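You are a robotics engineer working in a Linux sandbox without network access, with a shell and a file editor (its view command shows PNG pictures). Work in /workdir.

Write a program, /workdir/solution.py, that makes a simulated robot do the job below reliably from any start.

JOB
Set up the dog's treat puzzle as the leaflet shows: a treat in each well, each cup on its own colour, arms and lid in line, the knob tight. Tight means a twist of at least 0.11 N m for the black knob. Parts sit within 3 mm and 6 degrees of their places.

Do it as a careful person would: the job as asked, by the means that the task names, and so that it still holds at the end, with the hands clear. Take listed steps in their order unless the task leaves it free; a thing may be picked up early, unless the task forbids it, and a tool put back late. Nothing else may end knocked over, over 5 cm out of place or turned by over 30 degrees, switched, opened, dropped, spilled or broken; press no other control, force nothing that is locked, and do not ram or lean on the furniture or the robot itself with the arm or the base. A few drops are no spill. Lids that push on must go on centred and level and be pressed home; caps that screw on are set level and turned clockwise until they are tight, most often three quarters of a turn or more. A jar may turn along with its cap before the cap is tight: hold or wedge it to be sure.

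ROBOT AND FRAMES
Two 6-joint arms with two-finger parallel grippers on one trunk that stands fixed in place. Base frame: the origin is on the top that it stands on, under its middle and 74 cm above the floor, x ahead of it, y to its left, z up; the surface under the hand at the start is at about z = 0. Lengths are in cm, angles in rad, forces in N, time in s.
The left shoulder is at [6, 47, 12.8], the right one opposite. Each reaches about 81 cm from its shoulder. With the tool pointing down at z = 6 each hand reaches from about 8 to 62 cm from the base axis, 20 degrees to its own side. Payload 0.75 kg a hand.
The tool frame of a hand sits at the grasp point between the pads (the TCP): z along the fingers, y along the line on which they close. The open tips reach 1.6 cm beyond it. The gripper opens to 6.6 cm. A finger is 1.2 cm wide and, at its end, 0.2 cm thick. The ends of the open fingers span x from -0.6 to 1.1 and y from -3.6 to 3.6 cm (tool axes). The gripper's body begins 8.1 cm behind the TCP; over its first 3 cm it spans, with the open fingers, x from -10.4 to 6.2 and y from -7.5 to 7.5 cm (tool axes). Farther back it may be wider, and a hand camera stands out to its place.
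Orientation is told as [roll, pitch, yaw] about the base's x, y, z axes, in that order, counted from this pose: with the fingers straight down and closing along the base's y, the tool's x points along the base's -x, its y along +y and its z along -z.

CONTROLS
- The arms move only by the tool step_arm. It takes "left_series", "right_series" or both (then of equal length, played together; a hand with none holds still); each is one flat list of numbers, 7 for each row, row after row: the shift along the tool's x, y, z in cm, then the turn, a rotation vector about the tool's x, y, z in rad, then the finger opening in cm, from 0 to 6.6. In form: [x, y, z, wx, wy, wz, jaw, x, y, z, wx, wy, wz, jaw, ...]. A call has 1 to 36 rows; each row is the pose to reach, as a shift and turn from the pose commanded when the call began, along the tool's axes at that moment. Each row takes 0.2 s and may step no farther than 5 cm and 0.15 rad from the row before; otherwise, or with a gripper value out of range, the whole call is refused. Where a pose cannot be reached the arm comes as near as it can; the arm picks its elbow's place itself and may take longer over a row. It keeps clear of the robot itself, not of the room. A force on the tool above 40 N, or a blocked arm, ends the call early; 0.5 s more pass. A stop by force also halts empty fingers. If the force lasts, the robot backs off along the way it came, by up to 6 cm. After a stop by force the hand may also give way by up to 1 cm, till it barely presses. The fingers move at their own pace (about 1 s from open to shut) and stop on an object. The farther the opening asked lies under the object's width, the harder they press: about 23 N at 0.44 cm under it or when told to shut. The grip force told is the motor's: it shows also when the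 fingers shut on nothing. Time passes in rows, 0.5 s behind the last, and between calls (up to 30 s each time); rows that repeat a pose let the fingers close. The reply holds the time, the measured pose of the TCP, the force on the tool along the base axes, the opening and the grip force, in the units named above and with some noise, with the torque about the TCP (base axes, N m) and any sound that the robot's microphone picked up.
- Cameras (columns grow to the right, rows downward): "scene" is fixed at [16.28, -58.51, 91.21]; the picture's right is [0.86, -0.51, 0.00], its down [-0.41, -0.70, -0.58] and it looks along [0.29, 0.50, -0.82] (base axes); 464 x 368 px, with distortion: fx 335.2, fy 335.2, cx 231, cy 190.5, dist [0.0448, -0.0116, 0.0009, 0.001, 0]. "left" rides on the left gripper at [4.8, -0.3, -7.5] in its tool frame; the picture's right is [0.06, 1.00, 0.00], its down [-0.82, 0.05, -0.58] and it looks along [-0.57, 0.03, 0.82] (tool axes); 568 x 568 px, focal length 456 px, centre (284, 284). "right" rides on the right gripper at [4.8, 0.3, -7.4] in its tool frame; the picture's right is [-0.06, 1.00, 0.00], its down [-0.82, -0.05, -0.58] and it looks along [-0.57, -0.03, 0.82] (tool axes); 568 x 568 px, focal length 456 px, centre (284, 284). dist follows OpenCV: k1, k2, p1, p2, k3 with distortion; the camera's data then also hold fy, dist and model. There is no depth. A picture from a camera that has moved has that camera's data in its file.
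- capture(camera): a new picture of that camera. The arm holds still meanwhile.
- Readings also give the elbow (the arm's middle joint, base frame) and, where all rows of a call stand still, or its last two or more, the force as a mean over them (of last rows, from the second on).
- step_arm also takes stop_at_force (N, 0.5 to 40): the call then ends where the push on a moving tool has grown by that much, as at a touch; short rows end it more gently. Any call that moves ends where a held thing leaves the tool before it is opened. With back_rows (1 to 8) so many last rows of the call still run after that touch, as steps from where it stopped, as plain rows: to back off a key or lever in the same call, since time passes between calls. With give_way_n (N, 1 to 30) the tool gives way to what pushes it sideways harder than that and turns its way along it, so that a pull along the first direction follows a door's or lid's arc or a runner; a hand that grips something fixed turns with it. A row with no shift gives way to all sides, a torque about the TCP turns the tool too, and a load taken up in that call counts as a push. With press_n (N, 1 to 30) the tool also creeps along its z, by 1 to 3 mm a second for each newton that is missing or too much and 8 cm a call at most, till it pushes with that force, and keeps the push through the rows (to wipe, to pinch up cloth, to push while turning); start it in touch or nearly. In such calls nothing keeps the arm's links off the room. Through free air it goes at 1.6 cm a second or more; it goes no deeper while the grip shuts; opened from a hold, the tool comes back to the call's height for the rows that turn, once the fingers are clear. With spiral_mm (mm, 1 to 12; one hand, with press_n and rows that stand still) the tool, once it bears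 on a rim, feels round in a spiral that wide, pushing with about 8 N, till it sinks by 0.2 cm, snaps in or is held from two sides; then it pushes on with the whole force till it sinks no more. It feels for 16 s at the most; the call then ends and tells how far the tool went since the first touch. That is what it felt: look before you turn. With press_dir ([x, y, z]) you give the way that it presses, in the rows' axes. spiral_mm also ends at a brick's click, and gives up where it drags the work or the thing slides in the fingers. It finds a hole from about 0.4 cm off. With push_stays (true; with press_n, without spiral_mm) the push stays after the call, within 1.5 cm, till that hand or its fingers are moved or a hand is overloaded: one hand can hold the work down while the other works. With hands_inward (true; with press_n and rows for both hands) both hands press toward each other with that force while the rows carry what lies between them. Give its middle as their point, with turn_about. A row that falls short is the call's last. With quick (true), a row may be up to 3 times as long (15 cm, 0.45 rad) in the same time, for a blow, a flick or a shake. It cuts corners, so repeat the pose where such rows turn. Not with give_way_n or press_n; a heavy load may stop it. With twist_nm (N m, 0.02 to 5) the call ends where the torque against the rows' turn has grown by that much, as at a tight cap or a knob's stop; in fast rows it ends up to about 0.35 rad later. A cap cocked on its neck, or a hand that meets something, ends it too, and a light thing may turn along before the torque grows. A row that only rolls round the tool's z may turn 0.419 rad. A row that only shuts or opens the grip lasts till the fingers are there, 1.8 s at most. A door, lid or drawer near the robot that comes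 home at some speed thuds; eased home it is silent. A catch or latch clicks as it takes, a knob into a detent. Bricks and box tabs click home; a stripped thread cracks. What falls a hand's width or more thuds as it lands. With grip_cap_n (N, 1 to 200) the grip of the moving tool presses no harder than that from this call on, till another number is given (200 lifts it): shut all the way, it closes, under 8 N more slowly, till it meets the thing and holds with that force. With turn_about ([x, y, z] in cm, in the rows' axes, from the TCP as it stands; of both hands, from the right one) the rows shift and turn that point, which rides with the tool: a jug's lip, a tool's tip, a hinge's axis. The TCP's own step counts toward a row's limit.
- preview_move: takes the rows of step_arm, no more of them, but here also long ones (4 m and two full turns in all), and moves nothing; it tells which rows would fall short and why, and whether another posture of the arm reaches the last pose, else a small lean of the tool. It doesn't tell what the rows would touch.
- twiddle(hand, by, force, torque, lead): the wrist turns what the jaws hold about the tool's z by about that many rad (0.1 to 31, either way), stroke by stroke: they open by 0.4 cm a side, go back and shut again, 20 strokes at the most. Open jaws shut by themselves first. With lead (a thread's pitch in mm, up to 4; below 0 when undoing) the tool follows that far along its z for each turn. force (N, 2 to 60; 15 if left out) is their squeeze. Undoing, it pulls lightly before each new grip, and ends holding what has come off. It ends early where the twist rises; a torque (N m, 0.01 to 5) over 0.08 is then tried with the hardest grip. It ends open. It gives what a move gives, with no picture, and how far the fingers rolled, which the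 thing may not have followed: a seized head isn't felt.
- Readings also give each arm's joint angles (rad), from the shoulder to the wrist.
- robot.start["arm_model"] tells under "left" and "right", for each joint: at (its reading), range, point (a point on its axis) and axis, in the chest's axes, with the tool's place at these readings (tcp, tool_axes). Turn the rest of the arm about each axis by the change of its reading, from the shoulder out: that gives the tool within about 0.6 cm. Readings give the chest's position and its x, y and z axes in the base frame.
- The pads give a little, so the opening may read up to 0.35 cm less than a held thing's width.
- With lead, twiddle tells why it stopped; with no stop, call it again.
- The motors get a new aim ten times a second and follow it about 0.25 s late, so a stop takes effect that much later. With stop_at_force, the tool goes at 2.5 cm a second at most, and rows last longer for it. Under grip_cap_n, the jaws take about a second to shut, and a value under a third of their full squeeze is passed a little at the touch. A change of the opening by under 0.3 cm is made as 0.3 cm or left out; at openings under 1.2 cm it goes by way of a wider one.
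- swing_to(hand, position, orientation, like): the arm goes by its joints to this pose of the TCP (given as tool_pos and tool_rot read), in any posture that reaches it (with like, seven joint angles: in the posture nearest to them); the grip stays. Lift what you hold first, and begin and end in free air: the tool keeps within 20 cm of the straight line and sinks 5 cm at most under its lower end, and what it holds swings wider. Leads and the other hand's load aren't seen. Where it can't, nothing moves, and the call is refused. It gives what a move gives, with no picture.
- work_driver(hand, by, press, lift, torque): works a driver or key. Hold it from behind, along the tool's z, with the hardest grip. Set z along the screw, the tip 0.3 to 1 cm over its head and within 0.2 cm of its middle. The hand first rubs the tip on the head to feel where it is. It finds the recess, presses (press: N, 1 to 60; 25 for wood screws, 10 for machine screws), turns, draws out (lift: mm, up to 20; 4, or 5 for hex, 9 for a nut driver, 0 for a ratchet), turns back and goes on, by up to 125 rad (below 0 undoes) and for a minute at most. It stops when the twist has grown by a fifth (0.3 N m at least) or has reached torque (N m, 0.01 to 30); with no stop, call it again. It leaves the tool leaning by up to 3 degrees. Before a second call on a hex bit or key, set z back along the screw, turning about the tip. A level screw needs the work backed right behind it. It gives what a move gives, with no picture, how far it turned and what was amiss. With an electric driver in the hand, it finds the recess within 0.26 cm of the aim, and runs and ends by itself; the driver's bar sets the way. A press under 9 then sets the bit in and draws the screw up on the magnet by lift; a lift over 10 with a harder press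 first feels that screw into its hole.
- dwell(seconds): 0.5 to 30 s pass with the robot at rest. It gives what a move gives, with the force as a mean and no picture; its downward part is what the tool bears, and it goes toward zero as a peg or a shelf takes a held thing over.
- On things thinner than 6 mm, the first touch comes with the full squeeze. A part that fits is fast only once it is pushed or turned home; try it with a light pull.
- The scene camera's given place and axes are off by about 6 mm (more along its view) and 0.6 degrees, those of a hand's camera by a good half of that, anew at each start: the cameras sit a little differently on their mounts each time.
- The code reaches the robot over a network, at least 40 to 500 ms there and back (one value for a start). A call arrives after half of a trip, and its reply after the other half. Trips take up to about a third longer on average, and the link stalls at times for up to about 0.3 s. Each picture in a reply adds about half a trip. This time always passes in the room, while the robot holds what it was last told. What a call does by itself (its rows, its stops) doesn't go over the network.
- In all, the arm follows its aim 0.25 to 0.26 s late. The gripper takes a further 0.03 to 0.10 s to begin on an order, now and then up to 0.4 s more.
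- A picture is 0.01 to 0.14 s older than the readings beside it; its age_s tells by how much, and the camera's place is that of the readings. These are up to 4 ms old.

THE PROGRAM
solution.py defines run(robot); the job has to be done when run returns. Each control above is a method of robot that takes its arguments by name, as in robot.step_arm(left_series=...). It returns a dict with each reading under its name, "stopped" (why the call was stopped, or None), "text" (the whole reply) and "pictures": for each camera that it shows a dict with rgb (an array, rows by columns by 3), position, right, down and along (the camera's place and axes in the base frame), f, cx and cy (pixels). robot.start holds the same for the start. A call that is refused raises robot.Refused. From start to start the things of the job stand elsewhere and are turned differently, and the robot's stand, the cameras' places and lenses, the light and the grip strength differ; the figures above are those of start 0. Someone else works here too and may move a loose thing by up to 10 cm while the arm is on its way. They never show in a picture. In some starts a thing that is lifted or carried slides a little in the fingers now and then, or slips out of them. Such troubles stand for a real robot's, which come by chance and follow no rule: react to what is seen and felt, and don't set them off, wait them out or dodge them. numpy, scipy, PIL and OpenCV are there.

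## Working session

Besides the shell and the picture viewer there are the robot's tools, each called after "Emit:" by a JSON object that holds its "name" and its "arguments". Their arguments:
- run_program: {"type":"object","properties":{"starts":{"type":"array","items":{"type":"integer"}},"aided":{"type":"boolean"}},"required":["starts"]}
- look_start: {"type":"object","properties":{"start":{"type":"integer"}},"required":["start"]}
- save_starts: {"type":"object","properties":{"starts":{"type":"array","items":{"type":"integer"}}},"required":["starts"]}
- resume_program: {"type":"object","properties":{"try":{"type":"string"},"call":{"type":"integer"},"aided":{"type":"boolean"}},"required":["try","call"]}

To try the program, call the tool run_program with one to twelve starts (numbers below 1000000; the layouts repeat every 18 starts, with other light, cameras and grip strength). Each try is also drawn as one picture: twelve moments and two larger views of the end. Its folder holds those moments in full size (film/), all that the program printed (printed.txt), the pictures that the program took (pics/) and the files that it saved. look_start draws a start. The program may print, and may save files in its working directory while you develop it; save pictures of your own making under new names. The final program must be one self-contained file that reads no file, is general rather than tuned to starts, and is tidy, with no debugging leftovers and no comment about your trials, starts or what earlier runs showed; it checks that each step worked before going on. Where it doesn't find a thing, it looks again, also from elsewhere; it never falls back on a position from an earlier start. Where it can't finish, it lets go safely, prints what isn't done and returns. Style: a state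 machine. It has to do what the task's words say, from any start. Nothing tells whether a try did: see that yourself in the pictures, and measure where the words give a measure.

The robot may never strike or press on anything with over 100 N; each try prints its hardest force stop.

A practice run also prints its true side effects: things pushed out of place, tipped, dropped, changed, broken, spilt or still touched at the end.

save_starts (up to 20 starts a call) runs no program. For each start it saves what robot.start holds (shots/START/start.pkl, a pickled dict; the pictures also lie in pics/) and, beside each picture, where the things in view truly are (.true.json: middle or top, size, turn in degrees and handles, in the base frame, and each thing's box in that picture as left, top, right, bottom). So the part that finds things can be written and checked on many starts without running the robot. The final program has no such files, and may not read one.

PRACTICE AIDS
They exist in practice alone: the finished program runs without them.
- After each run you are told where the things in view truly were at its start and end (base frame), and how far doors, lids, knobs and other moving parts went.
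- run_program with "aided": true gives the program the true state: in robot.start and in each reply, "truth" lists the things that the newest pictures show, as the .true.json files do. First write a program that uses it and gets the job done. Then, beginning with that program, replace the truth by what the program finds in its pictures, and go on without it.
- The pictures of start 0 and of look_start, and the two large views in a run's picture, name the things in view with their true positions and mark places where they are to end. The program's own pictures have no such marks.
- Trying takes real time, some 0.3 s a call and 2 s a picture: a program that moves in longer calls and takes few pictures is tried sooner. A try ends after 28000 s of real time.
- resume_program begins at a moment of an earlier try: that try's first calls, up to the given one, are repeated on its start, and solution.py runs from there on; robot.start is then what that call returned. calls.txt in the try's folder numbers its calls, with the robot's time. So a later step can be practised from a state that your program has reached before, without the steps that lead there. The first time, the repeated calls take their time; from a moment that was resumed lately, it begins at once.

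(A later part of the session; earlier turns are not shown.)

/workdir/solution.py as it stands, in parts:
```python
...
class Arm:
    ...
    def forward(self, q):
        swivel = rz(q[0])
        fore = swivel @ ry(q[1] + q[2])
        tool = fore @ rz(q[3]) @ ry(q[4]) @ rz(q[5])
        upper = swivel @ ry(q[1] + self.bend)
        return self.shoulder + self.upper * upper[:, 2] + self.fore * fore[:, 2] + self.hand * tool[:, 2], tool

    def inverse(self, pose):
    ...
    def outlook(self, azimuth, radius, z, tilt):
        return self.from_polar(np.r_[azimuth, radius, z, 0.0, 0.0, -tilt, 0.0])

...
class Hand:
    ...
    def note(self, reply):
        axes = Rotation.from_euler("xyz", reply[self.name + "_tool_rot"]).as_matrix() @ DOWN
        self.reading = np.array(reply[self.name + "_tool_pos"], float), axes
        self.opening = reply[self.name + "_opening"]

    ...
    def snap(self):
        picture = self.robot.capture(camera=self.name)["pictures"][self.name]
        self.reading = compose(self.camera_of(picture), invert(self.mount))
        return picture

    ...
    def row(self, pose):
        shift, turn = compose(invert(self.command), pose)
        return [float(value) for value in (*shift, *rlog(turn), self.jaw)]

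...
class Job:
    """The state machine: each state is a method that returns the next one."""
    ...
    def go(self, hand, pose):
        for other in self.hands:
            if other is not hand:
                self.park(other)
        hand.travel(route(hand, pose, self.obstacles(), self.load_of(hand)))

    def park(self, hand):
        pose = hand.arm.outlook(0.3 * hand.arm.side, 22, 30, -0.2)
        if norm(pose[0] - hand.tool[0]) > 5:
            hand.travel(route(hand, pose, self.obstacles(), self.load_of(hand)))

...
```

```bash
cd /workdir && cat src/g_job.py; cat dev/build.py dev/hooks.py
```

```text
# ---------------------------------------------------------------- the job

class GiveUp(Exception):
    """The job can't be finished."""


class Job:
    """The state machine: each state is a method that returns the next one."""

    SURVEY = (0.45, 0.0, -0.45, -0.9, -1.35)        # azimuths, counted towards the arm's own side
    BOARD_VIEWS = ((30, 0.0, -0.1), (24, 0.9, 0.1), (33, -0.9, -0.15), (22, -0.4, 0.2), (27, 0.45, -0.25))
    TRIES = 8

    def __init__(self, robot):
        self.robot = robot
        self.calibration = Calibration()
        self.hands = [Hand(robot, i, name, self.calibration) for i, name in enumerate(("left", "right"))]
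        self.scene = Scene(self.calibration)
        self.steps = leaflet()
        self.step = self.part = self.stance = self.spot = None
        self.held, self.knows_board, self.setbacks = False, False, 0
        self.ruled_out, self.pictures = [], []

    def run(self):
        state = self.survey
        while state:
            try:
                state = state()
            except (Setback, self.robot.Refused) as trouble:
                print(trouble)
                self.setbacks += 1
                state = self.recover
            except GiveUp as reason:
                print("Not done:", reason)
                return

    # helpers for all states

    def go(self, hand, pose):
        for other in self.hands:
            if other is not hand:
                self.park(other)
        hand.travel(route(hand, pose, self.obstacles(), self.load_of(hand)))

    def park(self, hand):
        pose = hand.arm.outlook(0.3 * hand.arm.side, 22, 30, -0.2)
        if norm(pose[0] - hand.tool[0]) > 5:
            hand.travel(route(hand, pose, self.obstacles(), self.load_of(hand)))

    def obstacles(self):
        return self.scene.obstacles() if self.knows_board else self.scene.walls

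    def load_of(self, hand):
        return self.part if self.held and self.stance.hand is hand else None

    def looks(self, places):
        """Pictures from those of the places (hand, pose) that are safe to go to."""
        for hand, pose in places:
            if hand.margin(pose) > -0.03 and pose[0][2] > 16 and gripper_gap(self.obstacles(), pose, FULL_OPENING) > 3:
                self.go(hand, pose)
                yield hand, hand.look()

    def places_round(self, point, hands):
        return [(hand, viewpoint(hand, point, *view)) for hand in hands for view in self.BOARD_VIEWS]

    def places_anywhere(self, hands):
        return [(hand, hand.arm.outlook(azimuth * hand.arm.side, radius, z, tilt))
                for radius, z, tilt, shift in ((24, 28, -0.25, 0.0), (38, 28, -0.3, -0.22), (22, 26, -0.55, 0.2))
                for hand in hands for azimuth in np.add(self.SURVEY, shift)]

    def hidden_for_board(self, hand, view):
        load = self.load_of(hand)
        things = self.scene.on_board() + [(load.shape, compose(view.tool, load.pose))] * bool(load) if load else []
        return self.scene.hidden(view, things or self.scene.on_board())

    def see_board(self, hand, view, spots=None):
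        """Fits the board in a picture and learns from it; None if it isn't seen well."""
        hidden, board = self.hidden_for_board(hand, view), self.scene.board

        def attempts():
            if self.knows_board:
                yield board, [0.5, 0.5, 0.3, 0.01, 0.01, 0.03], 14
            if spots is not None:
                spots.extend(board_spots(view, hidden))
                for guess in list(guess_board(spots))[:4]:
                    yield guess, [3, 3, 1.5, 0.1, 0.1, 0.2], 28

        for guess, spread, reach in attempts():
            fit = fit_shape(view, BOARD, guess, spread, reach, pivot=view.tool[0], hidden=hidden)
            if fit.match > 0.8 and fit.seen > (0.08 if guess is board else 0.3):
                if self.calibration.update(hand, view, fit, self.knows_board):
                    self.knows_board = True
                    return fit
        return None

    def find_board(self, hands):
        spots = []
        places = self.places_round(self.scene.board[0], hands) * self.knows_board + self.places_anywhere(hands)
        for hand, view in self.looks(places):
            fit = self.see_board(hand, view, spots)
            if fit and fit.slack(10.0) < 0.05:
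                return
        raise GiveUp("the board can't be found")

    # states: getting to know the table

    def survey(self):
        for hand in self.hands:
            self.park(hand)
        self.pictures = []
        for hand in self.hands:
            pictures = []
            for azimuth in self.SURVEY:
                self.go(hand, hand.arm.outlook(azimuth * hand.arm.side, 22, 30, -0.2))
                pictures.append(hand.snap())
            if not hand.learn_camera(pictures):
                raise Setback(f"the {hand.name} camera doesn't show its fingers well")
            self.pictures += [(hand, picture) for picture in pictures]
            for picture in pictures:
                self.see_board(hand, hand.view(picture), [])
        return self.calibrate

    def calibrate(self):
        if not self.knows_board:
            self.find_board(self.hands)
        for hand in reversed(self.hands):
            good = 0
            for distance, turn, tilt in self.BOARD_VIEWS + ((36, 0.3, 0.0), (36, -0.3, -0.2), (28, 1.4, 0.0)):
                for _, view in self.looks([(hand, viewpoint(hand, self.scene.board[0], distance, turn, tilt))]):
                    good += self.see_board(hand, view, []) is not None
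                if good == 5:
                    break
            if good < 3:
                self.find_board([hand])
                raise Setback(f"the {hand.name} hand has seen too little of the board")
        return self.take_stock

    def take_stock(self):
        views = [hand.view(picture) for hand, picture in self.pictures]
        for view in views:
            self.scene.take_stock(view, SHAPES)
        sightings = self.scene.sightings
        self.scene.adopt_sightings()
        for view in views:
            self.scene.map_table(view)
        self.scene.raise_walls()
        self.scene.loose, self.scene.sightings = [], sightings
        self.scene.adopt_sightings()
        return self.next_step

    # states: one step of the leaflet

    def next_step(self):
        todo = [step for step in self.steps if step not in self.scene.placed]
        if not todo:
            return self.finish
        self.step, self.setbacks, self.ruled_out = todo[0], 0, []
        return self.locate

    def candidates(self):
        return [part for part in self.scene.loose if part.name == self.step.name]

    def locate(self):
        if not self.candidates():
            places = self.places_anywhere(self.hands)
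            if self.part and self.part.name == self.step.name:
                near = min(self.hands, key=lambda hand: norm(hand.arm.shoulder - self.part.pose[0]))
                places = self.places_round(self.part.pose[0], [near]) + places
            for _, view in self.looks(places):
                self.scene.take_stock(view, [self.step.name])
                self.scene.adopt_sightings()
                if self.candidates():
                    break
            else:
                raise GiveUp(f"no {self.step.name} can be found")
        return self.plan

    def stances(self, shape, pose, lift, obstacles):
        return [best_stance(hand, shape, pose, tilt, lift, obstacles, self.ruled_out)
                for hand in self.hands for tilt in TILTS]

    def target(self):
        """Where the part is to be let go, and the height from which it has to go straight down."""
        if self.spot:
            return self.spot, 1.0
        shape, seat = SHAPES[self.step.name], self.scene.seat(self.step)
        return raised(seat, max(0.0, self.step.rim + 0.12 + shape.bite - shape.height - seat[0][2])), self.step.entry

    def put_stances(self, obstacles):
        pose, entry = self.target()
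        return self.stances(SHAPES[self.step.name], pose, entry + 1.0 - pose[0][2], obstacles)

    def resting_place(self, picks, puts, obstacles):
        """The best spot on the table to set the part down at and take it anew: (cost, pick, spot)."""
        shape, room = self.part.shape, self.scene.room(self.part)
        spots = []
        for i, j in np.argwhere(room[::2, ::2] > shape.half_width + 1.0) * 2:
            for yaw in [0.0] if shape.is_round else np.arange(6) * np.pi / 6:
                ends = np.outer([-1, 1], rz(yaw)[:2, 0]) * (shape.half_length - shape.half_width) + [i, j]
                if ndimage.map_coordinates(room, ends.T, order=1).min() > shape.half_width + 1.0:
                    spot = upright(*self.scene.CELLS[i, j], yaw)
                    reach = max(min(norm(stance.hand.arm.shoulder - spot[0]) for stance in stances if stance.hand)
                                for stances in (picks, puts))
                    spots.append((max(reach, 50.0) - 0.5 * min(room[i, j], 7.0), spot))
        best = np.inf, None, None
        for _, spot in sorted(spots, key=lambda spot: spot[0])[:40]:
            there = self.stances(shape, spot, 3.0, obstacles)
            cost, pick, _ = best_move(picks, there)
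            best = min(best, (cost + best_move(there, puts)[0], pick, spot), key=lambda way: way[0])
        return best

    def plan(self):
        self.spot = None
        shoulder = self.hands[1].arm.shoulder
        for self.part in sorted(self.candidates(), key=lambda part: norm(part.pose[0] - shoulder)):
            obstacles = self.scene.obstacles(but=self.part)
            picks = self.stances(self.part.shape, self.part.pose, self.part.shape.bite + 2.0, obstacles)
            puts = self.put_stances(obstacles)
            if not any(stance.hand for stance in puts):
                raise GiveUp(f"no hand can bring the {self.step.name} {self.step.where}")
            if not any(stance.hand for stance in picks):
                continue
            cost, self.stance, _ = best_move(picks, puts)
            if cost > 4.0:
                detour, pick, spot = self.resting_place(picks, puts, obstacles)
                if detour + 1.5 < cost:
                    cost, self.stance, self.spot = detour, pick, spot
            if cost < np.inf:
                return self.approach
        raise GiveUp(f"no hand can take the {self.step.name}")

    def pick_pose(self):
        yaw = self.stance.yaw
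        if not self.part.shape.is_round:
            yaw += wrap(heading(self.part.pose[1]) - yaw, np.pi)
        return grip_pose(self.part.shape, self.part.pose, yaw, self.stance.tilt)

    def approach(self):
        hand, part, shape = self.stance.hand, self.part, self.part.shape
        hand.jaw = jaw_for(shape)
        self.go(hand, raised(self.pick_pose(), shape.bite + 4.5))
        if not hand.can_reach(self.pick_pose()):
            self.ruled_out.append((hand.name, self.pick_pose()))
            return self.plan
        fits = list(self.scene.sight(hand.look(), part.name))
        if not fits:
            self.scene.loose = [other for other in self.scene.loose if other.name != part.name]
            raise Setback(f"the {part.name} isn't where it was")
        was, part.pose = part.pose, min((fit.pose for fit in fits), key=lambda pose: norm(pose[0] - part.pose[0]))
        if part.name == "treat" and norm(part.pose[0] - was[0]) > 1.5:
            self.scene.loose = [other for other in self.scene.loose if other.name != "treat"]
            self.scene.loose += [Part("treat", fit.pose) for fit in fits]
        turned_by = 0.0 if shape.is_round else abs(wrap(heading(part.pose[1]) - heading(was[1]), np.pi))
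        return self.plan if norm(part.pose[0] - was[0]) > 1.5 or turned_by > 0.15 else self.grasp

    def grasp(self):
        hand, part, shape = self.stance.hand, self.part, self.part.shape
        hand.nudge(raised(self.pick_pose(), shape.bite + 1.2), TIP)
        view = hand.look()
        fit = fit_standing(view, shape, part.pose, 0.4, view.hidden)
        if fit.match < 0.55 or norm(fit.twist[:3]) > 0.6:
            raise Setback(f"the {part.name} has moved")
        part.pose = fit.pose
        hand.settle(raised(self.pick_pose(), shape.bite + 0.5), TIP, 0.12, 0.35)
        hand.nudge(raised(self.pick_pose(), 0.4), TIP)
        hand.settle(self.pick_pose(), TIP, 0.08, 0.1)
        hand.set_jaw(0.0, grip_cap_n=shape.squeeze)
        if not self.grips():
            raise Setback(f"the fingers missed the {part.name}")
        lever = (shape.height - shape.bite / 2) * UP
        middle = apply(invert(hand.tool), part.pose[0] + lever) * [1.0, 0.0, 1.0]
        axes = attitude(0.0, np.arcsin(hand.tool[1][2, 0] * -1)).T
        self.scene.loose.remove(part)
        part.pose, self.held = (middle - axes @ lever, axes), True
        hand.slide(raised(hand.tool, 2.5))
        self.see_load(hand.look())
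        return self.carry

    def grips(self):
        return -0.55 < self.stance.hand.opening - 2 * self.part.shape.half_width < 0.3

    def see_load(self, view):
        """Measures how the part sits in the fingers."""
        if not self.grips():
            raise Setback(f"the {self.part.name} has slipped out")
        shape = self.part.shape
        guess = compose(view.tool, self.part.pose)
        pivot = apply(guess, (shape.height - shape.bite / 2) * UP)
        spread = [0.3, 0.05, 0.08, 0.003, 0.003 if shape.is_round else 0.03, 0.003 if shape.is_round else 0.01]
        fit = fit_shape(view, shape, guess, spread, 20, view.tool[1], pivot)
        if fit.match > 0.6:
            self.part.pose = compose(invert(view.tool), fit.pose)
        return fit.match > 0.6

    def tool_over(self, z):
        """The tool's pose with the part upright over its target, its underside at a height."""
        pose, yaw = self.target()[0], self.stance.yaw
        if not self.part.shape.is_round:
            yaw += wrap(heading(pose[1]) - yaw, np.pi)
        return compose(upright(*pose[0][:2], z, yaw), invert(self.part.pose))

    def carry(self):
        hand, tilt = self.stance.hand, self.stance.tilt
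        (pose, entry), obstacles = self.target(), self.scene.obstacles()
        put = best_stance(hand, self.part.shape, pose, tilt, entry + 0.7 - pose[0][2], obstacles, self.ruled_out)
        if not put.hand:
            raise GiveUp("no way to put it")
        self.stance = put
        self.go(hand, self.tool_over(entry + 4.5))
        if not hand.can_reach(self.tool_over(pose[0][2])):
            self.ruled_out.append((hand.name, self.tool_over(pose[0][2])))
            return self.carry
        view = hand.look()
        self.see_load(view)
        if not self.spot:
            fit = self.see_board(hand, view)
            if fit is None or fit.slack(10.0) > 0.1:
                self.find_board([hand])
                self.go(hand, self.tool_over(entry + 4.5))
            if norm(self.target()[0][0] - pose[0]) > 1.0:
                return self.carry
        return self.lower

    def underside(self):
        return compose(self.stance.hand.tool, self.part.pose)[0][2]

    def lower(self):
        hand, point, entry = self.stance.hand, self.part.pose[0], self.target()[1]
        hand.nudge(self.tool_over(entry + 1.3), point)
        view = hand.look()
        self.see_load(view)
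        if not self.spot:
            self.see_board(hand, view)
        point, bottom = self.part.pose[0], self.target()[0][0][2]
        hand.nudge(self.tool_over(entry + 0.4), point)
        hand.settle(self.tool_over(entry + 0.4), point, 0.04, 0.2)
        if self.part.name == "knob" and not self.spot:
            return self.screw
        heights = [z for z in entry - np.array([0.7, 2.0, 3.5, 5.0, 6.5]) if z > bottom + 0.6]
        for z in heights + [bottom + 0.25, bottom - 0.05]:
            hand.nudge(self.tool_over(z), point, touching=True)
            if self.underside() - z > 0.45:
                hand.slide(self.tool_over(entry + 1.0))
                raise Setback(f"the {self.part.name} doesn't go down")
        return self.release

    def release(self):
        hand, part = self.stance.hand, self.part
        pose = compose(hand.tool, part.pose)
        hand.set_jaw(jaw_for(part.shape))
        self.held = False
        part.pose = upright(*pose[0][:2], 0.0 if self.spot else self.step.seat[2], heading(pose[1]))
        hand.slide(raised(hand.tool, max(part.shape.bite + 5.0, self.target()[1] + 3 - pose[0][2])))
        if self.spot:
            self.scene.loose.append(part)
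            return self.plan
        part.pose = compose(invert(self.scene.board), part.pose)
        self.scene.placed[self.step] = part
        return self.check

    def inspect(self, step, view):
        """Fits a placed part in a picture."""
        part = self.scene.placed[step]
        shape = SUNK_TREAT if part.name == "treat" else part.shape
        above = [(other, pose) for other, pose in self.scene.on_board(but=part) if other is POST]
        spread = [0.3, 0.3, 0.15, 0.003, 0.003, 0.003 if shape.is_round else 0.1]
        return fit_shape(view, shape, compose(self.scene.board, part.pose), spread, 9,
                         hidden=self.scene.hidden(view, above))

    def check(self):
        hand = self.stance.hand
        view = hand.look()
        self.see_board(hand, view)
        fit = self.inspect(self.step, view)
        if fit.match > 0.5:
            self.part.pose = compose(invert(self.scene.board), fit.pose)
        return self.next_step

    def screw(self):
        hand, point = self.stance.hand, self.part.pose[0]
        for z in np.arange(POST_TOP - 0.1, 8.9, -0.25):
            hand.nudge(self.tool_over(z), point, touching=True)
            print("knob", round(z, 2), round(self.underside(), 2))
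            if self.underside() - z > 0.3:
                break
        for _ in range(3):
            reply = self.robot.twiddle(hand=hand.name, by=20.0, force=15, torque=0.16, lead=1.25)
            hand.note(reply)
            hand.forget_command()
            print(reply["stopped"], reply["text"][:420], self.underside())
            if reply["stopped"] or "tight" in reply["text"]:
                break
        return self.release

    def recover(self):
        if self.setbacks > self.TRIES:
            raise GiveUp("too many setbacks")
        if self.step is None:
            return self.survey
        hand = self.stance.hand
        if self.held and self.grips():
            return self.carry
        if self.held:
            self.held, self.part.pose = False, upright(*hand.tool[0][:2], 0.0)
        hand.set_jaw(jaw_for(self.part.shape))
        hand.slide(raised(hand.tool, 4.0))
        return self.locate

    def finish(self):
        for hand in self.hands:
            self.park(hand)


def run(robot):
    Job(robot).run()
import sys,re,glob
src=''.join(open(f).read() for f in sorted(glob.glob('/workdir/src/[a-z]_*.py')))
if 'final' not in sys.argv:
    job=src[src.index('class Job'):]
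    states=sorted(set(re.findall(r'(?:return|else|state =) self\.(\w+)(?![\w(.\[])',job))&set(re.findall(r'def (\w+)\(self\)',job)))
    res=[a for a in sys.argv[1:] if a!='final']
    src+='\n_STATES = %r\n_RESUME = %r\n'%(states,[res[0]]+[int(x) for x in res[1:]] if res else None)+open('/workdir/dev/hooks.py').read()
open('/workdir/solution.py','w').write(src)
compile(src,'s','exec'); print(len(src.split('\n')),'lines')


# ======== development hooks ========
import pickle as _pk, time as _tm, traceback as _tb
np.set_printoptions(precision=2, suppress=True, linewidth=200)
_L = []; _V = []; _T = {}; _N = [0]; _S = []
def _log(*a):
    _L.append('%4d ' % _N[0] + ' '.join(str(x) for x in a))
class _Rob:
    def __init__(s, r): s.r = r; s.start = r.start; s.Refused = r.Refused
    def __getattr__(s, n):
        f = getattr(s.r, n)
        def g(**k):
            out = f(**k); _N[0] += 1
            if n == 'capture': out['pictures'][k['camera']]['call'] = _N[0]
            if out.get('truth'): _T['last'] = out['truth']
            if n not in ('capture', 'preview_move'):
                _T['time'] = out.get('time')
                t = out['text']; odd = [l for l in t.split('\n') if 'joints allow' not in l and not l.startswith(('time', 'left_', 'right_', 'chest', 'truth')) and l.strip()]
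                if odd: _log('   TEXT', n, ' / '.join(odd)[:400])
            elif n == 'preview_move' and 'every row is in reach' not in out: _log('   PREVIEW', out['text'][:300])
            return out
        return g
def _flat(o, memo):
    if id(o) in memo: return ('ref', id(o))
    if isinstance(o, (list, tuple)): return ('seq', type(o).__name__, [_flat(x, memo) for x in o])
    if isinstance(o, dict): return ('dict', [(_flat(k, memo), _flat(v, memo)) for k, v in o.items() if not (isinstance(k, str) and k == 'rgb')])
    if isinstance(o, _Rob): return ('robot',)
    if type(o).__name__ in ('Job', 'Hand', 'Arm', 'Calibration', 'Scene', 'Part', 'Step', 'Stance'):
        memo[id(o)] = o; return ('obj', id(o), type(o).__name__, _flat(o.__dict__, memo))
    if isinstance(o, np.ndarray):
        if o.size > 3000: return ('val', _big.setdefault(o.tobytes(), o.copy()))
        return ('val', o.copy())
    return ('val', o)
_big = {}
def _unflat(f, robot, memo):
    k = f[0]
    if k == 'ref': return memo[f[1]]
    if k == 'seq': return {'list': list, 'tuple': tuple}[f[1]](_unflat(x, robot, memo) for x in f[2])
    if k == 'dict': return {_unflat(a, robot, memo): _unflat(b, robot, memo) for a, b in f[1]}
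    if k == 'robot': return robot
    if k == 'obj':
        o = memo[f[1]] = object.__new__(globals()[f[2]]); o.__dict__.update(_unflat(f[3], robot, memo)); return o
    return f[1].copy() if isinstance(f[1], np.ndarray) else f[1]
def _wrap(cls, name, after=None, before=None):
    if not hasattr(cls, name): return
    f = getattr(cls, name)
    def g(s, *a, **k):
        b = before(s, *a, **k) if before else None
        out = f(s, *a, **k)
        if after: after(s, out, b, *a, **k)
        return out
    g.__name__ = name; setattr(cls, name, g)
_J = []
def _state(name):
    def before(j):
        if not _J: _J.append(j)
        if not _OFF: _S.append((_N[0], name, _flat(j, {})))
        st = j.stance
        _log(name.upper(), '%s %s' % (j.step.name, j.step.where) if name == 'locate' else '', ('%s yaw %.2f tilt %.2f cost %.2f spot %s' % (st.hand.name, st.yaw, st.tilt, st.cost, j.spot and j.spot[0])) if name in ('approach', 'lower') else '')
    _wrap(Job, name, before=before)
_OFF = False
for _n in _STATES: _state(_n)
def _ff(f): return 'None' if f is None else 'seen %.2f match %.2f tw %s %s' % (f.seen, f.match, f.twist[:3], np.degrees(f.twist[3:]).round(1))
_F = []
_fs = fit_shape
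def fit_shape(view, shape, *a, **k):
    f = _fs(view, shape, *a, **k); _F[:] = [f]
    if hasattr(view, 'rec'): view.rec['fits'].append((next((n for n, s in {**SHAPES, 'board': BOARD, 'sunk': SUNK_TREAT}.items() if s is shape), None), f.pose, f.match, f.seen, view.camera))
    return f
def _view(h, v, b, pic):
    v.rec = dict(call=pic.get('call'), hand=h.name, pic={k: x for k, x in pic.items() if k != 'rgb'}, gains=h.gains, reading=v.reading, tool=v.tool, camera=v.camera, opening=h.opening, fits=[], truth=_T.get('last')); _V.append(v.rec)
_wrap(Hand, 'view', _view)
_wrap(Hand, 'learn_camera', lambda h, o, b, p: _log('  camera', h.name, o, h.gains, h.mount_shift))
_wrap(Hand, 'settle', lambda h, o, b, pose, point, *a, **k: _log('  settle n=%d' % (_N[0] - b), apply(pose, point) - apply(h.tool, point), 'bias', (h.bias * 1000).round(0)), lambda h, *a, **k: _N[0])
_wrap(Hand, 'nudge', lambda h, o, b, pose, point, *a, **k: _log('    nudge', 'z %.2f' % apply(pose, point)[2], 'miss', apply(pose, point) - apply(h.tool, point), 'ang %.1f' % np.degrees(norm(rlog(pose[1].T @ h.tool[1]))), 'T' * bool(k.get('touching'))))
_wrap(Hand, 'set_jaw', lambda h, o, b, *a, **k: _log('  jaw', a, k, h.opening))
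_wrap(Job, 'see_board', lambda j, o, b, *a, **k: _log('  board', a[0].name, 'OK' if o else 'FAIL', _ff(_F[0] if _F else None), 'slack %.3f' % _F[0].slack(10.) if _F else '', 'strain %.0f' % getattr(j.calibration, 'strain', -1), j.calibration.state[-3:-1], '%.1f' % np.degrees(j.calibration.state[-1])), lambda j, *a, **k: _F.clear())
_wrap(Job, 'see_load', lambda j, o, b, *a, **k: _log('  load', o, 'seen %.2f match %.2f' % (_F[0].seen, _F[0].match), 'd', j.part.pose[0] - b[0], np.degrees(rlog(j.part.pose[1] @ b[1].T)).round(1), 'at', j.part.pose[0], 'open', j.stance.hand.opening), lambda j, *a, **k: j.part.pose)
_wrap(Job, 'inspect', lambda j, o, b, step, *a, **k: _log('  inspect', step.name, 'seen %.2f match %.2f' % (o.seen, o.match), 'off', compose(invert(j.scene.seat(step)), o.pose)[0], 'yaw %.1f' % np.degrees(wrap(heading(o.pose[1]) - heading(j.scene.board[1]), np.pi))))
_wrap(Job, 'take_stock', lambda j, o, b: _log('  stock', [(p.name, p.pose[0].round(1).tolist()) for p in j.scene.loose], len(j.scene.walls)))
_print = print
def print(*a): _log('PRINT', *a); _print('[%d]' % _N[0], *a)
def run(robot):
    r = _Rob(robot); t0 = _tm.time()
    try:
        if _RESUME:
            D = _pk.load(open('/workdir/runs/%s/log.pkl' % _RESUME[0], 'rb'))
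            n, name, f = [s for s in D['S'] if s[0] == _RESUME[1]][_RESUME[2] if len(_RESUME) > 2 else -1]
            j = _unflat(f, r, {}); _N[0] = n; j.survey = getattr(j, name); j.run()
        else: Job(r).run()
    except Exception: _log(_tb.format_exc()); _print(_tb.format_exc()[-1500:])
    finally:
        open('log.txt', 'w').write('\n'.join(_L) + '\n'); _pk.dump(dict(V=_V, S=_S), open('log.pkl', 'wb'))
        _print('calls', _N[0], 'robot time', _T.get('time'), 'real %.0f' % (_tm.time() - t0))
```

```bash
cd /workdir && cat src/c_vision.py
```

```text
# ---------------------------------------------------------------- vision

TABLE_TINT = np.array([0.80, 0.91, 1.0])


def sample(image, uv, how=cv2.INTER_LINEAR):
    """Image values at an array of pixels that has two or three axes."""
    grid = np.asarray(uv, np.float32)
    if grid.ndim == 2:
        return sample(image, grid[:, None], how)[:, 0]
    return cv2.remap(image, grid, None, how, borderMode=cv2.BORDER_REPLICATE)


def table_gains(pictures):
    """White balance that gives the table, which fills most of these pictures, its own tint."""
    pixels = np.vstack([p["rgb"][:300:4, 120:450:4].reshape(-1, 3) for p in pictures]).astype(float)
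    pixels = pixels[(pixels.min(1) > 70) & (pixels.max(1) < 245)]
    gains = TABLE_TINT / np.median(pixels / pixels[:, 2:], axis=0)
    return gains / gains.mean()


def colour_masks(image):
    """Which pixels may belong to each colour of thing; glare makes all of them paler."""
    soft = cv2.GaussianBlur(image, (0, 0), 0.8)
    h, s, v = cv2.split(cv2.cvtColor(soft, cv2.COLOR_RGB2HSV))
    warmth = (soft[..., 0] + 1) / (soft[..., 2] + 1)
    table = (h > 185) & (h < 240) & (warmth < 0.94) & (s < 0.37) & (v > 45)
    level = np.median(v[table]) if table.mean() > 0.02 else 0.7 * np.percentile(v, 80)
    lit = v > 28
    return {
        "table": table & (v > 0.42 * level),
        "red": lit & ((h < 15) | (h > 340)) & (s > np.where(v > 200, 0.22, 0.36)),
        "orange": lit & (h > 6) & (h < 36) & (s > 0.30),
        "brown": lit & (h > 8) & (h < 36) & (s > 0.33),
        "wood": ((h > 22) & (h < 70) & (s > 0.14) & (v > 0.4 * level)) | ((warmth > 0.99) & (s < 0.2) & (v > 200)),
        "yellow": lit & (h > 39) & (h < 68) & (s > np.interp(h, [42, 50, 57], [0.55, 0.38, 0.27])),
        "green": lit & (h > 90) & (h < 160) & (s > 0.2),
        "teal": lit & (h > 160) & (h < 194) & (s > 0.2),
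        "blue": lit & (h > 202) & (h < 235) & (s > 0.39),
        "purple": lit & (h > 250) & (h < 305) & (s > 0.17),
        "pale": (warmth > 0.95) & (s < 0.22) & (v > 0.75 * level),
        "dark": (v < 0.25 * level) | ((v < 0.58 * level) & (s < 0.2)),
    }


class View:
    """A picture with the poses of its camera and of the tool that carries it."""

    def __init__(self, picture, gains, reading, tool, camera):
        self.reading, self.tool, self.camera = reading, tool, camera
        self.image = np.minimum(picture["rgb"] * gains, 255 * gains.min()).astype(np.float32)
        self.focal = picture["f"]
        self.centre = np.array([picture["cx"], picture["cy"]]) - 0.5
        self.size = np.array(self.image.shape[1::-1])
        self.masks = {name: mask.astype(np.float32) for name, mask in colour_masks(self.image).items()}
        self.hidden = np.zeros(self.image.shape[:2], np.uint8)

    def project(self, points):
        q = (points - self.camera[0]) @ self.camera[1]
        return q[..., :2] / np.maximum(q[..., 2:], 0.5) * self.focal + self.centre

    def on_plane(self, uv, z):
        rays = np.c_[(uv - self.centre) / self.focal, np.ones(len(uv))] @ self.camera[1].T
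        return self.camera[0] + rays * ((z - self.camera[0][2]) / np.minimum(rays[:, 2:], -0.05))

    def cover(self, points, margin=0, onto=None):
        """Mask of the convex body with these points."""
        mask = np.zeros_like(self.hidden) if onto is None else onto
        hull = cv2.convexHull(np.clip(self.project(points), -8000, 8000).round().astype(np.int32))
        cv2.fillConvexPoly(mask, hull, 1)
        if margin:
            cv2.polylines(mask, [hull], True, 1, 2 * margin)
        return mask

    def hide_fingers(self, opening):
        for side in (-1, 1):
            edge = finger_edge(opening, side)
            far = np.vstack([edge[0] + 0.95 * (edge[0] - edge[1]), edge[4] + 1.6 * (edge[4] - edge[3])])
            self.cover(apply(self.tool, np.vstack([edge, far, far + [0.0, 3.0 * side, 0.0]])), 4, self.hidden)

    def shows(self, uv, hidden=None):
        inside = np.all((uv > 1) & (uv < self.size - 2), axis=-1)
        return inside & (sample(self.hidden if hidden is None else hidden, uv, cv2.INTER_NEAREST) == 0)

    def jacobian(self, points, normals, pivot):
        """How points move along picture normals when they are shifted, and turned about a pivot."""
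        q = (points - self.camera[0]) @ self.camera[1]
        g = np.c_[normals, -(normals * q[:, :2]).sum(1) / q[:, 2]] * (self.focal / q[:, 2:])
        g = g @ self.camera[1].T
        return np.c_[g, np.cross(points - pivot, g)]


def loop_edges(view, loop, count):
    """Even samples of a closed convex loop of points, with outward normals in the picture."""
    loop = np.vstack([loop, loop[:1]])
    along = np.r_[0.0, np.cumsum(norm(np.diff(loop, axis=0), axis=1))]
    at = (np.arange(count) + 0.5) / count * along[-1]
    points, ahead = (np.column_stack([np.interp(t, along, c) for c in loop.T]) for t in (at, at + 1e-3))
    front = (points - view.camera[0]) @ view.camera[1][:, 2] > 1.5
    uv = view.project(points)
    step = view.project(ahead) - uv
    normals = np.c_[step[:, 1], -step[:, 0]] / (norm(step, axis=1, keepdims=True) + 1e-12)
    normals *= np.sign(((uv - uv.mean(0)) * normals).sum(1))[:, None]
    return points[front], normals[front]


def model_edges(view, shape, pose):
    """Groups (points, normals, colour inside or None, is the outline) that the thing should show."""
    body = apply(pose, shape.hull if shape.outline is None else shape.outline)
    hull = cv2.convexHull(view.project(body).astype(np.float32), returnPoints=False)[:, 0]
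    points, normals = loop_edges(view, body[hull], 60 if shape.is_round else 140)
    if shape.spots:
        top = points[:, 2] > pose[0][2] + 0.8 * shape.height
        points, normals = points[top], normals[top]
    groups = [(points, normals, shape.colour, True)]
    for x, radius in shape.holes:
        groups.append((*loop_edges(view, apply(pose, circle(radius, shape.height, x)), 36), None, False))
    for x, y, colour in shape.spots:
        groups.append((*loop_edges(view, apply(pose, circle(SPOT_RADIUS, shape.height, x, y)), 48), colour, False))
    return [group for group in groups if len(group[0])]


def edge_offsets(view, uv, normals, colour, reach, hidden):
    """Where the edge lies along each normal: (offset in pixels, is in view, was found)."""
    steps = np.linspace(-reach, reach, 4 * int(reach) + 1)
    line = uv[:, None] + steps[None, :, None] * normals[:, None]
    seen = view.shows(line, hidden).all(1)
    found = seen.copy()
    if colour is not None:
        share = sample(view.masks[colour], line)
        found &= (share[:, :3].max(1) > 0.5) & (share[:, -2:].max(1) < 0.5)
    if colour is None or reach < 4:
        profile = sample(view.image, line)
        outer = profile[:, -2:].mean(1)
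        contrast = profile[:, :2].mean(1) - outer
        if colour not in (None, "pale", "dark"):    # blind to shadows on the ground
            contrast -= outer * ((contrast * outer).sum(1) / ((outer ** 2).sum(1) + 1))[:, None]
        size = norm(contrast, axis=1)
        share = np.clip(np.einsum("nsc,nc->ns", profile - outer[:, None], contrast) / (size[:, None] ** 2 + 1e-6), 0, 1)
        found &= size > (22 if colour is None else 8)
    else:
        share = np.maximum.accumulate(share[:, ::-1], axis=1)[:, ::-1]
    return (share.mean(1) - 0.5) * (2 * reach + 0.5), seen, found


@dataclass
class Fit:
    pose: tuple
    twist: np.ndarray           # shift and turn from the guess, about the pivot
    information: np.ndarray     # of the twist, from the picture alone
    seen: float                 # share of the model's edges that is in view
    match: float                # share of those that the picture bears out

    def slack(self, lever):
        """How far the picture leaves a thing open to slide or, at a lever, to turn on its plane."""
        scale = np.array([1.0, 1.0, 1 / lever])
        planar = self.information[np.ix_([0, 1, 5], [0, 1, 5])] * np.outer(scale, scale)
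        return max(np.linalg.eigvalsh(planar)[0], 1e-6) ** -0.5


def fit_shape(view, shape, guess, spread, reach=14, axes=np.eye(3), pivot=None, hidden=None):
    """Moves a shape from a guessed pose onto its edges in the picture.

    spread holds the expected errors of the guess: three shifts and three turns along axes.
    """
    pivot = guess[0] if pivot is None else pivot
    basis = np.kron(np.eye(2), axes)
    prior = np.diag(np.r_[np.zeros(6), 1 / 0.4 ** 2])
    prior[:6, :6] = basis @ np.diag(1 / np.square(spread)) @ basis.T
    state, pose = np.zeros(7), guess    # the seventh is how much the outline is blurred outward
    for window in [r for r in (40, 28, 20, 14, 14, 9, 6) if r <= reach] + [4, 3, 3]:
        rows, offsets, seen, found = [], [], [], []
        for points, normals, colour, is_outline in model_edges(view, shape, pose):
            uv = view.project(points)
            if colour is None and window > max(6, 0.3 * np.ptp(uv, axis=0).min()):
                continue
            offset, in_view, ok = edge_offsets(view, uv, normals, colour, window, hidden)
            rows.append(np.c_[view.jacobian(points, normals, pivot + state[:3]), np.full(len(points), is_outline)])
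            offsets.append(offset - state[6] * is_outline)
            seen.append(in_view)
            found.append(ok)
        if not rows:
            return Fit(guess, np.zeros(6), np.zeros((6, 6)), 0.0, 0.0)
        rows, offsets, seen, found = map(np.concatenate, (rows, offsets, seen, found))
        step, noise = np.zeros(7), max(1.0, window / 5)
        for scale in (window, window / 2, window / 4, window / 4):
            weights = found / (1 + ((offsets - rows @ step) / scale) ** 2) / noise ** 2
            information = rows.T @ (rows * weights[:, None])
            step = np.linalg.solve(information + prior, rows.T @ (weights * offsets) - prior @ state)
        state += step
        turn = rexp(state[3:6])
        pose = pivot + state[:3] + turn @ (guess[0] - pivot), turn @ guess[1]
    good = found & (np.abs(offsets - rows @ step) < 1.3)
    information = information[:6, :6] - np.outer(information[:6, 6], information[6, :6]) / (information + prior)[6, 6]
    return Fit(pose, state[:6], information, seen.mean(), good.sum() / max(seen.sum(), 1))


def blobs(view, colour, z, least_area, hidden):
    """Patches of a colour, each as points on the plane at height z, with its area there."""
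    mask = cv2.morphologyEx(np.uint8(view.masks[colour] * (hidden == 0)), cv2.MORPH_OPEN, np.ones((3, 3)))
    for contour in cv2.findContours(mask, cv2.RETR_CCOMP, cv2.CHAIN_APPROX_NONE)[0]:
        if len(contour) > 24 and cv2.contourArea(contour, True) < 0:
            rim = np.float32(view.on_plane(contour[:, 0].astype(float), z)[:, :2])
            area = cv2.contourArea(rim)
            if area > least_area and np.abs(rim).max() < 110:
                yield rim, area


def share_of(view, colour, points, hidden=None):
    """Share of those points in view that show a colour; 0 if there are hardly any."""
    uv = view.project(points)
    seen = view.shows(uv, hidden)
    return sample(view.masks[colour], uv)[seen].mean() if seen.sum() >= 4 else 0.0


def share_around(view, colour, shape, pose, hidden):
    """Share of a colour in a band round a thing."""
    body = apply(pose, shape.hull)
    width = max(2, round(0.5 * view.focal / norm(pose[0] - view.camera[0])))
    band = (view.cover(body, 2 * width) > view.cover(body, width)) & (hidden == 0)
    return view.masks[colour][band].mean() if band.any() else 0.0


def fit_standing(view, shape, guess, slack, hidden):
    """Fits an upright thing that is expected within slack of a pose."""
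    reach = view.focal * min(slack, 0.9) / norm(guess[0] - view.camera[0])
    spread = [2 * slack, 2 * slack, 0.15, 1e-3, 1e-3, 1e-3 if shape.is_round else 0.3 * slack]
    return fit_shape(view, shape, guess, spread, reach, hidden=hidden)


def find_parts(view, name, z, hidden):
    """Fits of all upright parts of a kind that the picture shows standing at height z."""
    shape = SHAPES[name]
    footprint = 4 * shape.half_length * shape.half_width
    level = shape.height * (1.0 if shape.outline is not None else 0.6)
    fits = []
    for rim, area in blobs(view, shape.colour, z + level, 0.3 * footprint, hidden):
        (x, y), (a, b), angle = cv2.minAreaRect(rim)
        if area > 4 * footprint or max(a, b) > 2 * shape.half_length + 3 * shape.height:
            continue
        yaw, unseen = np.radians(angle + 90 * (b > a)), shape.half_length - max(a, b) / 2
        shifts = (-unseen, 0.0, unseen) if unseen > 0.4 and not shape.is_round else (0.0,)
        guesses = [upright(x + shift * np.cos(yaw), y + shift * np.sin(yaw), z, yaw) for shift in shifts]
        best = max((fit_standing(view, shape, guess, 1.0, hidden) for guess in guesses), key=lambda fit: fit.match)
        if best.match > 0.6 and best.seen > 0.45 and abs(best.twist[2]) < 0.7:
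            fits.append(best)
    return fits


def board_spots(view, hidden):
    """The coloured discs on wood: (area, middle, place on the board)."""
    for colour, place in SPOTS.items():
        for rim, area in blobs(view, colour, BOARD_TOP, 7.0, hidden):
            middle, radius = cv2.minEnclosingCircle(rim)
            if radius < 5.5 and share_of(view, "wood", circle(radius + 0.4, BOARD_TOP, *middle), hidden) > 0.45:
                yield area, np.array(middle), np.array(place)


def guess_board(spots):
    """Board poses that pairs of discs suggest."""
    spots = sorted(spots, key=lambda spot: -spot[0])
    for i, (_, a, place_a) in enumerate(spots):
        for _, b, place_b in spots[:i]:
            apart, true_apart = complex(*(a - b)), complex(*(place_a - place_b))
            if abs(true_apart) > 0 and abs(abs(apart / true_apart) - 1) < 0.2:
                yaw = np.angle(apart / true_apart)
                yield upright(*((a + b) / 2 - rz(yaw)[:2, :2] @ (place_a + place_b) / 2), 0.0, yaw)


def fit_mount(view, opening):
    """The camera's shift on its mount, from the outline of the open fingers; None if unclear.

    The view has the tool frame for its world.
    """
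    grey = view.image.max(2)
    home, shift, share = view.camera, np.zeros(3), np.linspace(0.08, 0.92, 16)[:, None]
    for reach in (45, 30, 15, 8, 4, 3, 3):
        view.camera = home[0] + shift, home[1]
        rows, offsets = [], []
        for side in (-1, 1):
            corners = finger_edge(opening, side)
            for k in (0, 2, 3):
                a, b = corners[k], corners[k + 1]
                points = a + share * (b - a)
                step = np.diff(view.project(np.array([a, b])), axis=0)[0]
                normals = np.tile(side * np.array([-step[1], step[0]]) / norm(step), (len(points), 1))
                steps = np.linspace(-reach, reach, 4 * reach + 1)
                line = view.project(points)[:, None] + steps[None, :, None] * normals[:, None]
                profile = sample(grey, line)
                dark, light = profile[:, :2].mean(1, keepdims=True), profile[:, -2:].mean(1, keepdims=True)
                ok = view.shows(line).all(1) & (dark[:, 0] < 0.55 * light[:, 0]) & (light[:, 0] > 70)
                inside = np.clip((light - profile) / (light - dark + 1e-6), 0, 1)
                inside = inside > 0.5 if reach > 4 else inside
                rows.append(-view.jacobian(points, normals, np.zeros(3))[ok, :3])
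                offsets.append(((inside.mean(1) - 0.5) * (2 * reach + 0.5))[ok])
        rows, offsets, step = np.vstack(rows), np.concatenate(offsets), np.zeros(3)
        for scale in (reach, reach / 2, reach / 4):
            weights = 1 / (1 + ((offsets - rows @ step) / scale) ** 2)
            step = np.linalg.solve(rows.T @ (rows * weights[:, None]) + 5 * np.eye(3), rows.T @ (weights * offsets))
        shift += step
    return shift if np.sum(np.abs(offsets - rows @ step) < 1.2) > 55 else None
```

```bash
cd /workdir && cat dev/exp1.py dev/pl.py; ls runs | tail -20; ls runs/009_start2; head -c 2500 runs/009_start2/calls.txt
```

```text
import pickle
def run(robot):
    job=Job(robot); out=[]
    for h in job.hands: job.park(h)
    for h in job.hands:
        def raw(dq,rows=1,hold=0,tag=''):
            a=h.arm.inverse(h.command); cmds=[h.arm.forward(a+dq*(i+1)/rows) for i in range(rows)]; cmds+=cmds[-1:]*hold
            h.send(cmds); out.append((h.name,tag,a+dq,h.joints))
        for r in (54,36) if h.name=='left' else (54,):
            job.go(h,h.arm.outlook(-0.9*h.arm.side,r,15,0.0))
            s=np.array([1,1,-1,1,1,1.])
            for step,n,rows in ((.003,13,1),(-.003,16,1),(.01,6,1),(-.01,6,1),(.03,2,3),(-.03,2,3),(.03,2,1),(-.03,2,1)):
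                for i in range(n): raw(s*step,rows,0,'%d %g %d'%(r,step,rows))
        job.park(h)
    pickle.dump(out,open('log.pkl','wb'))
import pickle,numpy as np,cv2,sys
cols=[]
for run in sys.argv[1:]:
    O=pickle.load(open(f'runs/{run}/log.pkl','rb'))
    for k in range(0,len(O),49):
        o=O[k:k+49]; lag=np.array([a-q for _,_,a,q in o])*1000; im=np.full((6*170,330,3),255,np.uint8)
        for j in range(6):
            c=(lag[:,j].max()+lag[:,j].min())/2
            for g in range(-40,41,5):
                y=int(j*170+85-(g-c)*5.5)
                if j*170<y<(j+1)*170: cv2.line(im,(0,y),(330,y),(215,215,215) if g else (150,150,150),1); cv2.putText(im,str(g),(0,y),0,.33,(0,0,0))
            pts=[(int(25+i*6.2),int(j*170+85-(l-c)*5.5)) for i,l in enumerate(lag[:,j])]
            cv2.polylines(im,[np.array(pts)],False,(120,120,120),1)
            for p,e in zip(pts,o): cv2.circle(im,p,2,(0,0,255) if float(e[1].split()[1])>0 else (255,0,0),-1)
            cv2.line(im,(0,j*170),(330,j*170),(0,0,0),1)
        cv2.putText(im,run[4:]+' '+o[0][0]+' '+o[0][1][:2],(100,12),0,.45,(0,0,0)); cols.append(im)
cv2.imwrite('dev/v.png',np.hstack(cols))
002_start1
003_start17
004_start1
004_start14
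004_start2
005_start3
006_start18
006_start20
007_start5
008_start2
009_start2
009_start4
calls.txt
film
film.png
log.pkl
pics
printed.txt
solution.py
1 5.5 s step_arm
2 6.6 s step_arm
3 9.7 s step_arm
4 15.3 s step_arm
5 16.8 s step_arm
6 17.8 s step_arm
7 18.9 s step_arm
8 19.9 s step_arm
9 21.0 s step_arm
10 22.0 s step_arm
11 23.1 s step_arm
12 24.1 s step_arm
13 25.3 s step_arm
14 26.3 s step_arm
15 27.8 s step_arm
16 28.9 s step_arm
17 30.0 s step_arm
18 31.1 s step_arm
19 32.1 s step_arm
20 33.2 s step_arm
21 34.2 s step_arm
22 35.3 s step_arm
23 36.3 s step_arm
24 37.4 s step_arm
25 38.4 s step_arm
26 39.5 s step_arm
27 40.7 s step_arm
28 41.9 s step_arm
29 42.9 s step_arm
30 44.0 s step_arm
31 45.0 s step_arm
32 46.1 s step_arm
33 47.1 s step_arm
34 48.2 s step_arm
35 49.3 s step_arm
36 50.6 s step_arm
37 51.6 s step_arm
38 52.9 s step_arm
39 53.9 s step_arm
40 55.0 s step_arm
41 56.0 s step_arm
42 57.1 s step_arm
43 58.1 s step_arm
44 59.2 s step_arm
45 60.6 s step_arm
46 61.7 s step_arm
47 63.1 s step_arm
48 64.6 s step_arm
49 66.3 s step_arm
50 67.7 s step_arm
51 69.0 s step_arm
52 70.1 s step_arm
53 71.2 s step_arm
54 72.2 s step_arm
55 75.1 s step_arm
56 76.1 s step_arm
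57 77.2 s step_arm
58 78.2 s step_arm
59 79.3 s step_arm
60 80.3 s step_arm
61 81.4 s step_arm
62 82.4 s step_arm
63 83.5 s step_arm
64 84.5 s step_arm
65 85.6 s step_arm
66 86.7 s step_arm
67 87.7 s step_arm
68 88.8 s step_arm
69 89.8 s step_arm
70 90.9 s step_arm
71 91.9 s step_arm
72 93.0 s step_arm
73 94.0 s step_arm
74 95.1 s step_arm
75 96.1 s step_arm
76 97.2 s step_arm
77 98.2 s step_arm
78 99.3 s step_arm
79 100.3 s step_arm
80 101.4 s step_arm
81 102.4 s step_arm
82 103.5 s step_arm
83 104.5 s step_arm
84 105.6 s step_arm
85 106.7 s step_arm
86 107.7 s step_arm
87 108.9 s step_arm
88 109.9 s step_arm
89 111.0 s step_arm
90 112.0 s step_arm
91 113.1 s step_arm
92 114.1 s step_arm
93 115.2 s step_arm
94 116.2 s step_arm
95 117.3 s step_arm
96 118.3 s step_arm
97 119.8 s step_arm
98 121.2 s step_arm
99 122.7 s step_arm
100 124.2 s step_arm
101 125.3 s step_arm
102 126.3 s step_arm
103 127.4 s step_arm
104 128.6 s step_arm
105 133.3 s step_arm
106 139.0 s step_arm
107 140.4 s step_arm
108 141.5 s step_arm
109 142.5 s step_arm
110 143.6 s step_arm
111 144.6 s step_arm
112 145.7 s step_arm
113 146.7 s step_arm
114 147.8 s step_arm
115 148.8 s step_arm
116 149.9 s step_arm
117 150.9 s step_arm
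118 152.0 s step_arm
119 153.0 s step_arm
120 154.1 s step_arm
121 155.1 s step_arm
122 156.2 s step_arm
123 157.2 s step_arm
124 158.4 s step_arm
125 159.4 s step_arm
126 160.5 s step_arm
127 161.5 s step_arm
128 162.6 s step_arm
1
```

```bash
cd /workdir && cat > dev/exp2.py <<'E'
import pickle
def run(robot):
    job=Job(robot); out=[]
    for h in job.hands: job.park(h)
    h=job.hands[0]
    def raw(dq,rows=1,hold=0,tag=''):
        a=h.arm.inverse(h.command); cmds=[h.arm.forward(a+dq*(i+1)/rows) for i in range(rows)]; cmds+=cmds[-1:]*hold
        r=robot.step_arm(left_series=[v for p in cmds for v in h.row(p)]); h.note(r); h.command=cmds[-1]
        out.append(dict(tag=tag,cmd=a+dq,reading=h.reading,q=np.array(r['left_joint angles']),f=r['left_contact_force'],m=r['left_moment']))
    for r in (55,42):
        job.go(h,h.arm.outlook(-0.9*h.arm.side,r,13,0.0))
        s=np.array([1,1,-1,1,1,1.])
        for step,n,rows in ((0,8,1),(.003,12,1),(-.003,14,1),(.01,5,1),(-.01,5,1),(0,3,1)):
            for i in range(n):
                raw(s*step,rows,0,'%d %g %d'%(r,step,rows))
                if step==0 and i<4:
                    h.snap(); out[-1]['snap']=h.reading
    job.park(h)
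    pickle.dump((out,robot.start['arm_model'],h.arm.__dict__),open('log.pkl','wb'))
E
python3 dev/build.py final && cat dev/exp2.py >> solution.py
```

```text
1450 lines
```

Emit:
{"name": "run_program", "arguments": {"starts": [2]}}

```text
start 2: the program ran to its end; ended at 132 s after 115 calls; force stops 0; side effects: none; picture: runs/010_start2/film.png
truly, at the start (base frame, cm): puzzle board middle [35.0, 0.0, 5.2], turned -90.0 degrees; yellow puzzle cup middle [13.1, -9.9, 1.9], turned -77.0 degrees; blue puzzle cup middle [20.2, -17.9, 1.9], turned 120.0 degrees; green puzzle cup middle [30.2, -21.0, 1.9], turned 87.0 degrees; white spacer middle [50.2, 32.7, 0.5], turned -5.0 degrees; orange puzzle arm middle [42.5, 26.6, 1.2], turned -85.0 degrees; teal puzzle arm middle [25.9, 25.2, 1.2], turned 162.0 degrees; purple puzzle lid middle [20.7, 44.0, 0.6], turned 54.0 degrees; round dog treat middle [40.5, -24.6, 1.2], turned -90.0 degrees; round dog treat middle [40.2, -29.8, 1.2], turned -90.0 degrees; round dog treat middle [40.2, -34.9, 1.2], turned -90.0 degrees; round dog treat middle [40.0, -40.5, 1.2], turned -90.0 degrees; round dog treat middle [46.0, -24.1, 1.2], turned -90.0 degrees; round dog treat middle [45.5, -29.9, 1.2], turned -90.0 degrees; round dog treat middle [46.0, -35.2, 1.2], turned -90.0 degrees; round dog treat middle [45.9, -40.8, 1.2], turned -90.0 degrees
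truly, at the end (base frame, cm): puzzle board middle [35.0, 0.0, 5.2], turned -90.0 degrees; red puzzle cup middle [24.0, -53.9, 1.9], turned 122.0 degrees; yellow puzzle cup middle [13.1, -9.9, 1.9], turned -77.0 degrees; blue puzzle cup middle [20.2, -17.9, 1.9], turned 120.0 degrees; green puzzle cup middle [30.2, -21.0, 1.9], turned 87.0 degrees; white spacer middle [50.2, 32.7, 0.5], turned -5.0 degrees; orange puzzle arm middle [42.5, 26.6, 1.2], turned -85.0 degrees; teal puzzle arm middle [25.9, 25.2, 1.2], turned 162.0 degrees; purple puzzle lid middle [20.7, 44.0, 0.6], turned 54.0 degrees; round dog treat middle [40.5, -24.6, 1.2], turned -90.0 degrees; round dog treat middle [40.2, -29.8, 1.2], turned -90.0 degrees; round dog treat middle [40.2, -34.9, 1.2], turned -90.0 degrees; round dog treat middle [40.0, -40.5, 1.2], turned -90.0 degrees; round dog treat middle [46.0, -24.1, 1.2], turned -90.0 degrees; round dog treat middle [45.5, -29.9, 1.2], turned -90.0 degrees; round dog treat middle [46.0, -35.2, 1.2], turned -90.0 degrees
```

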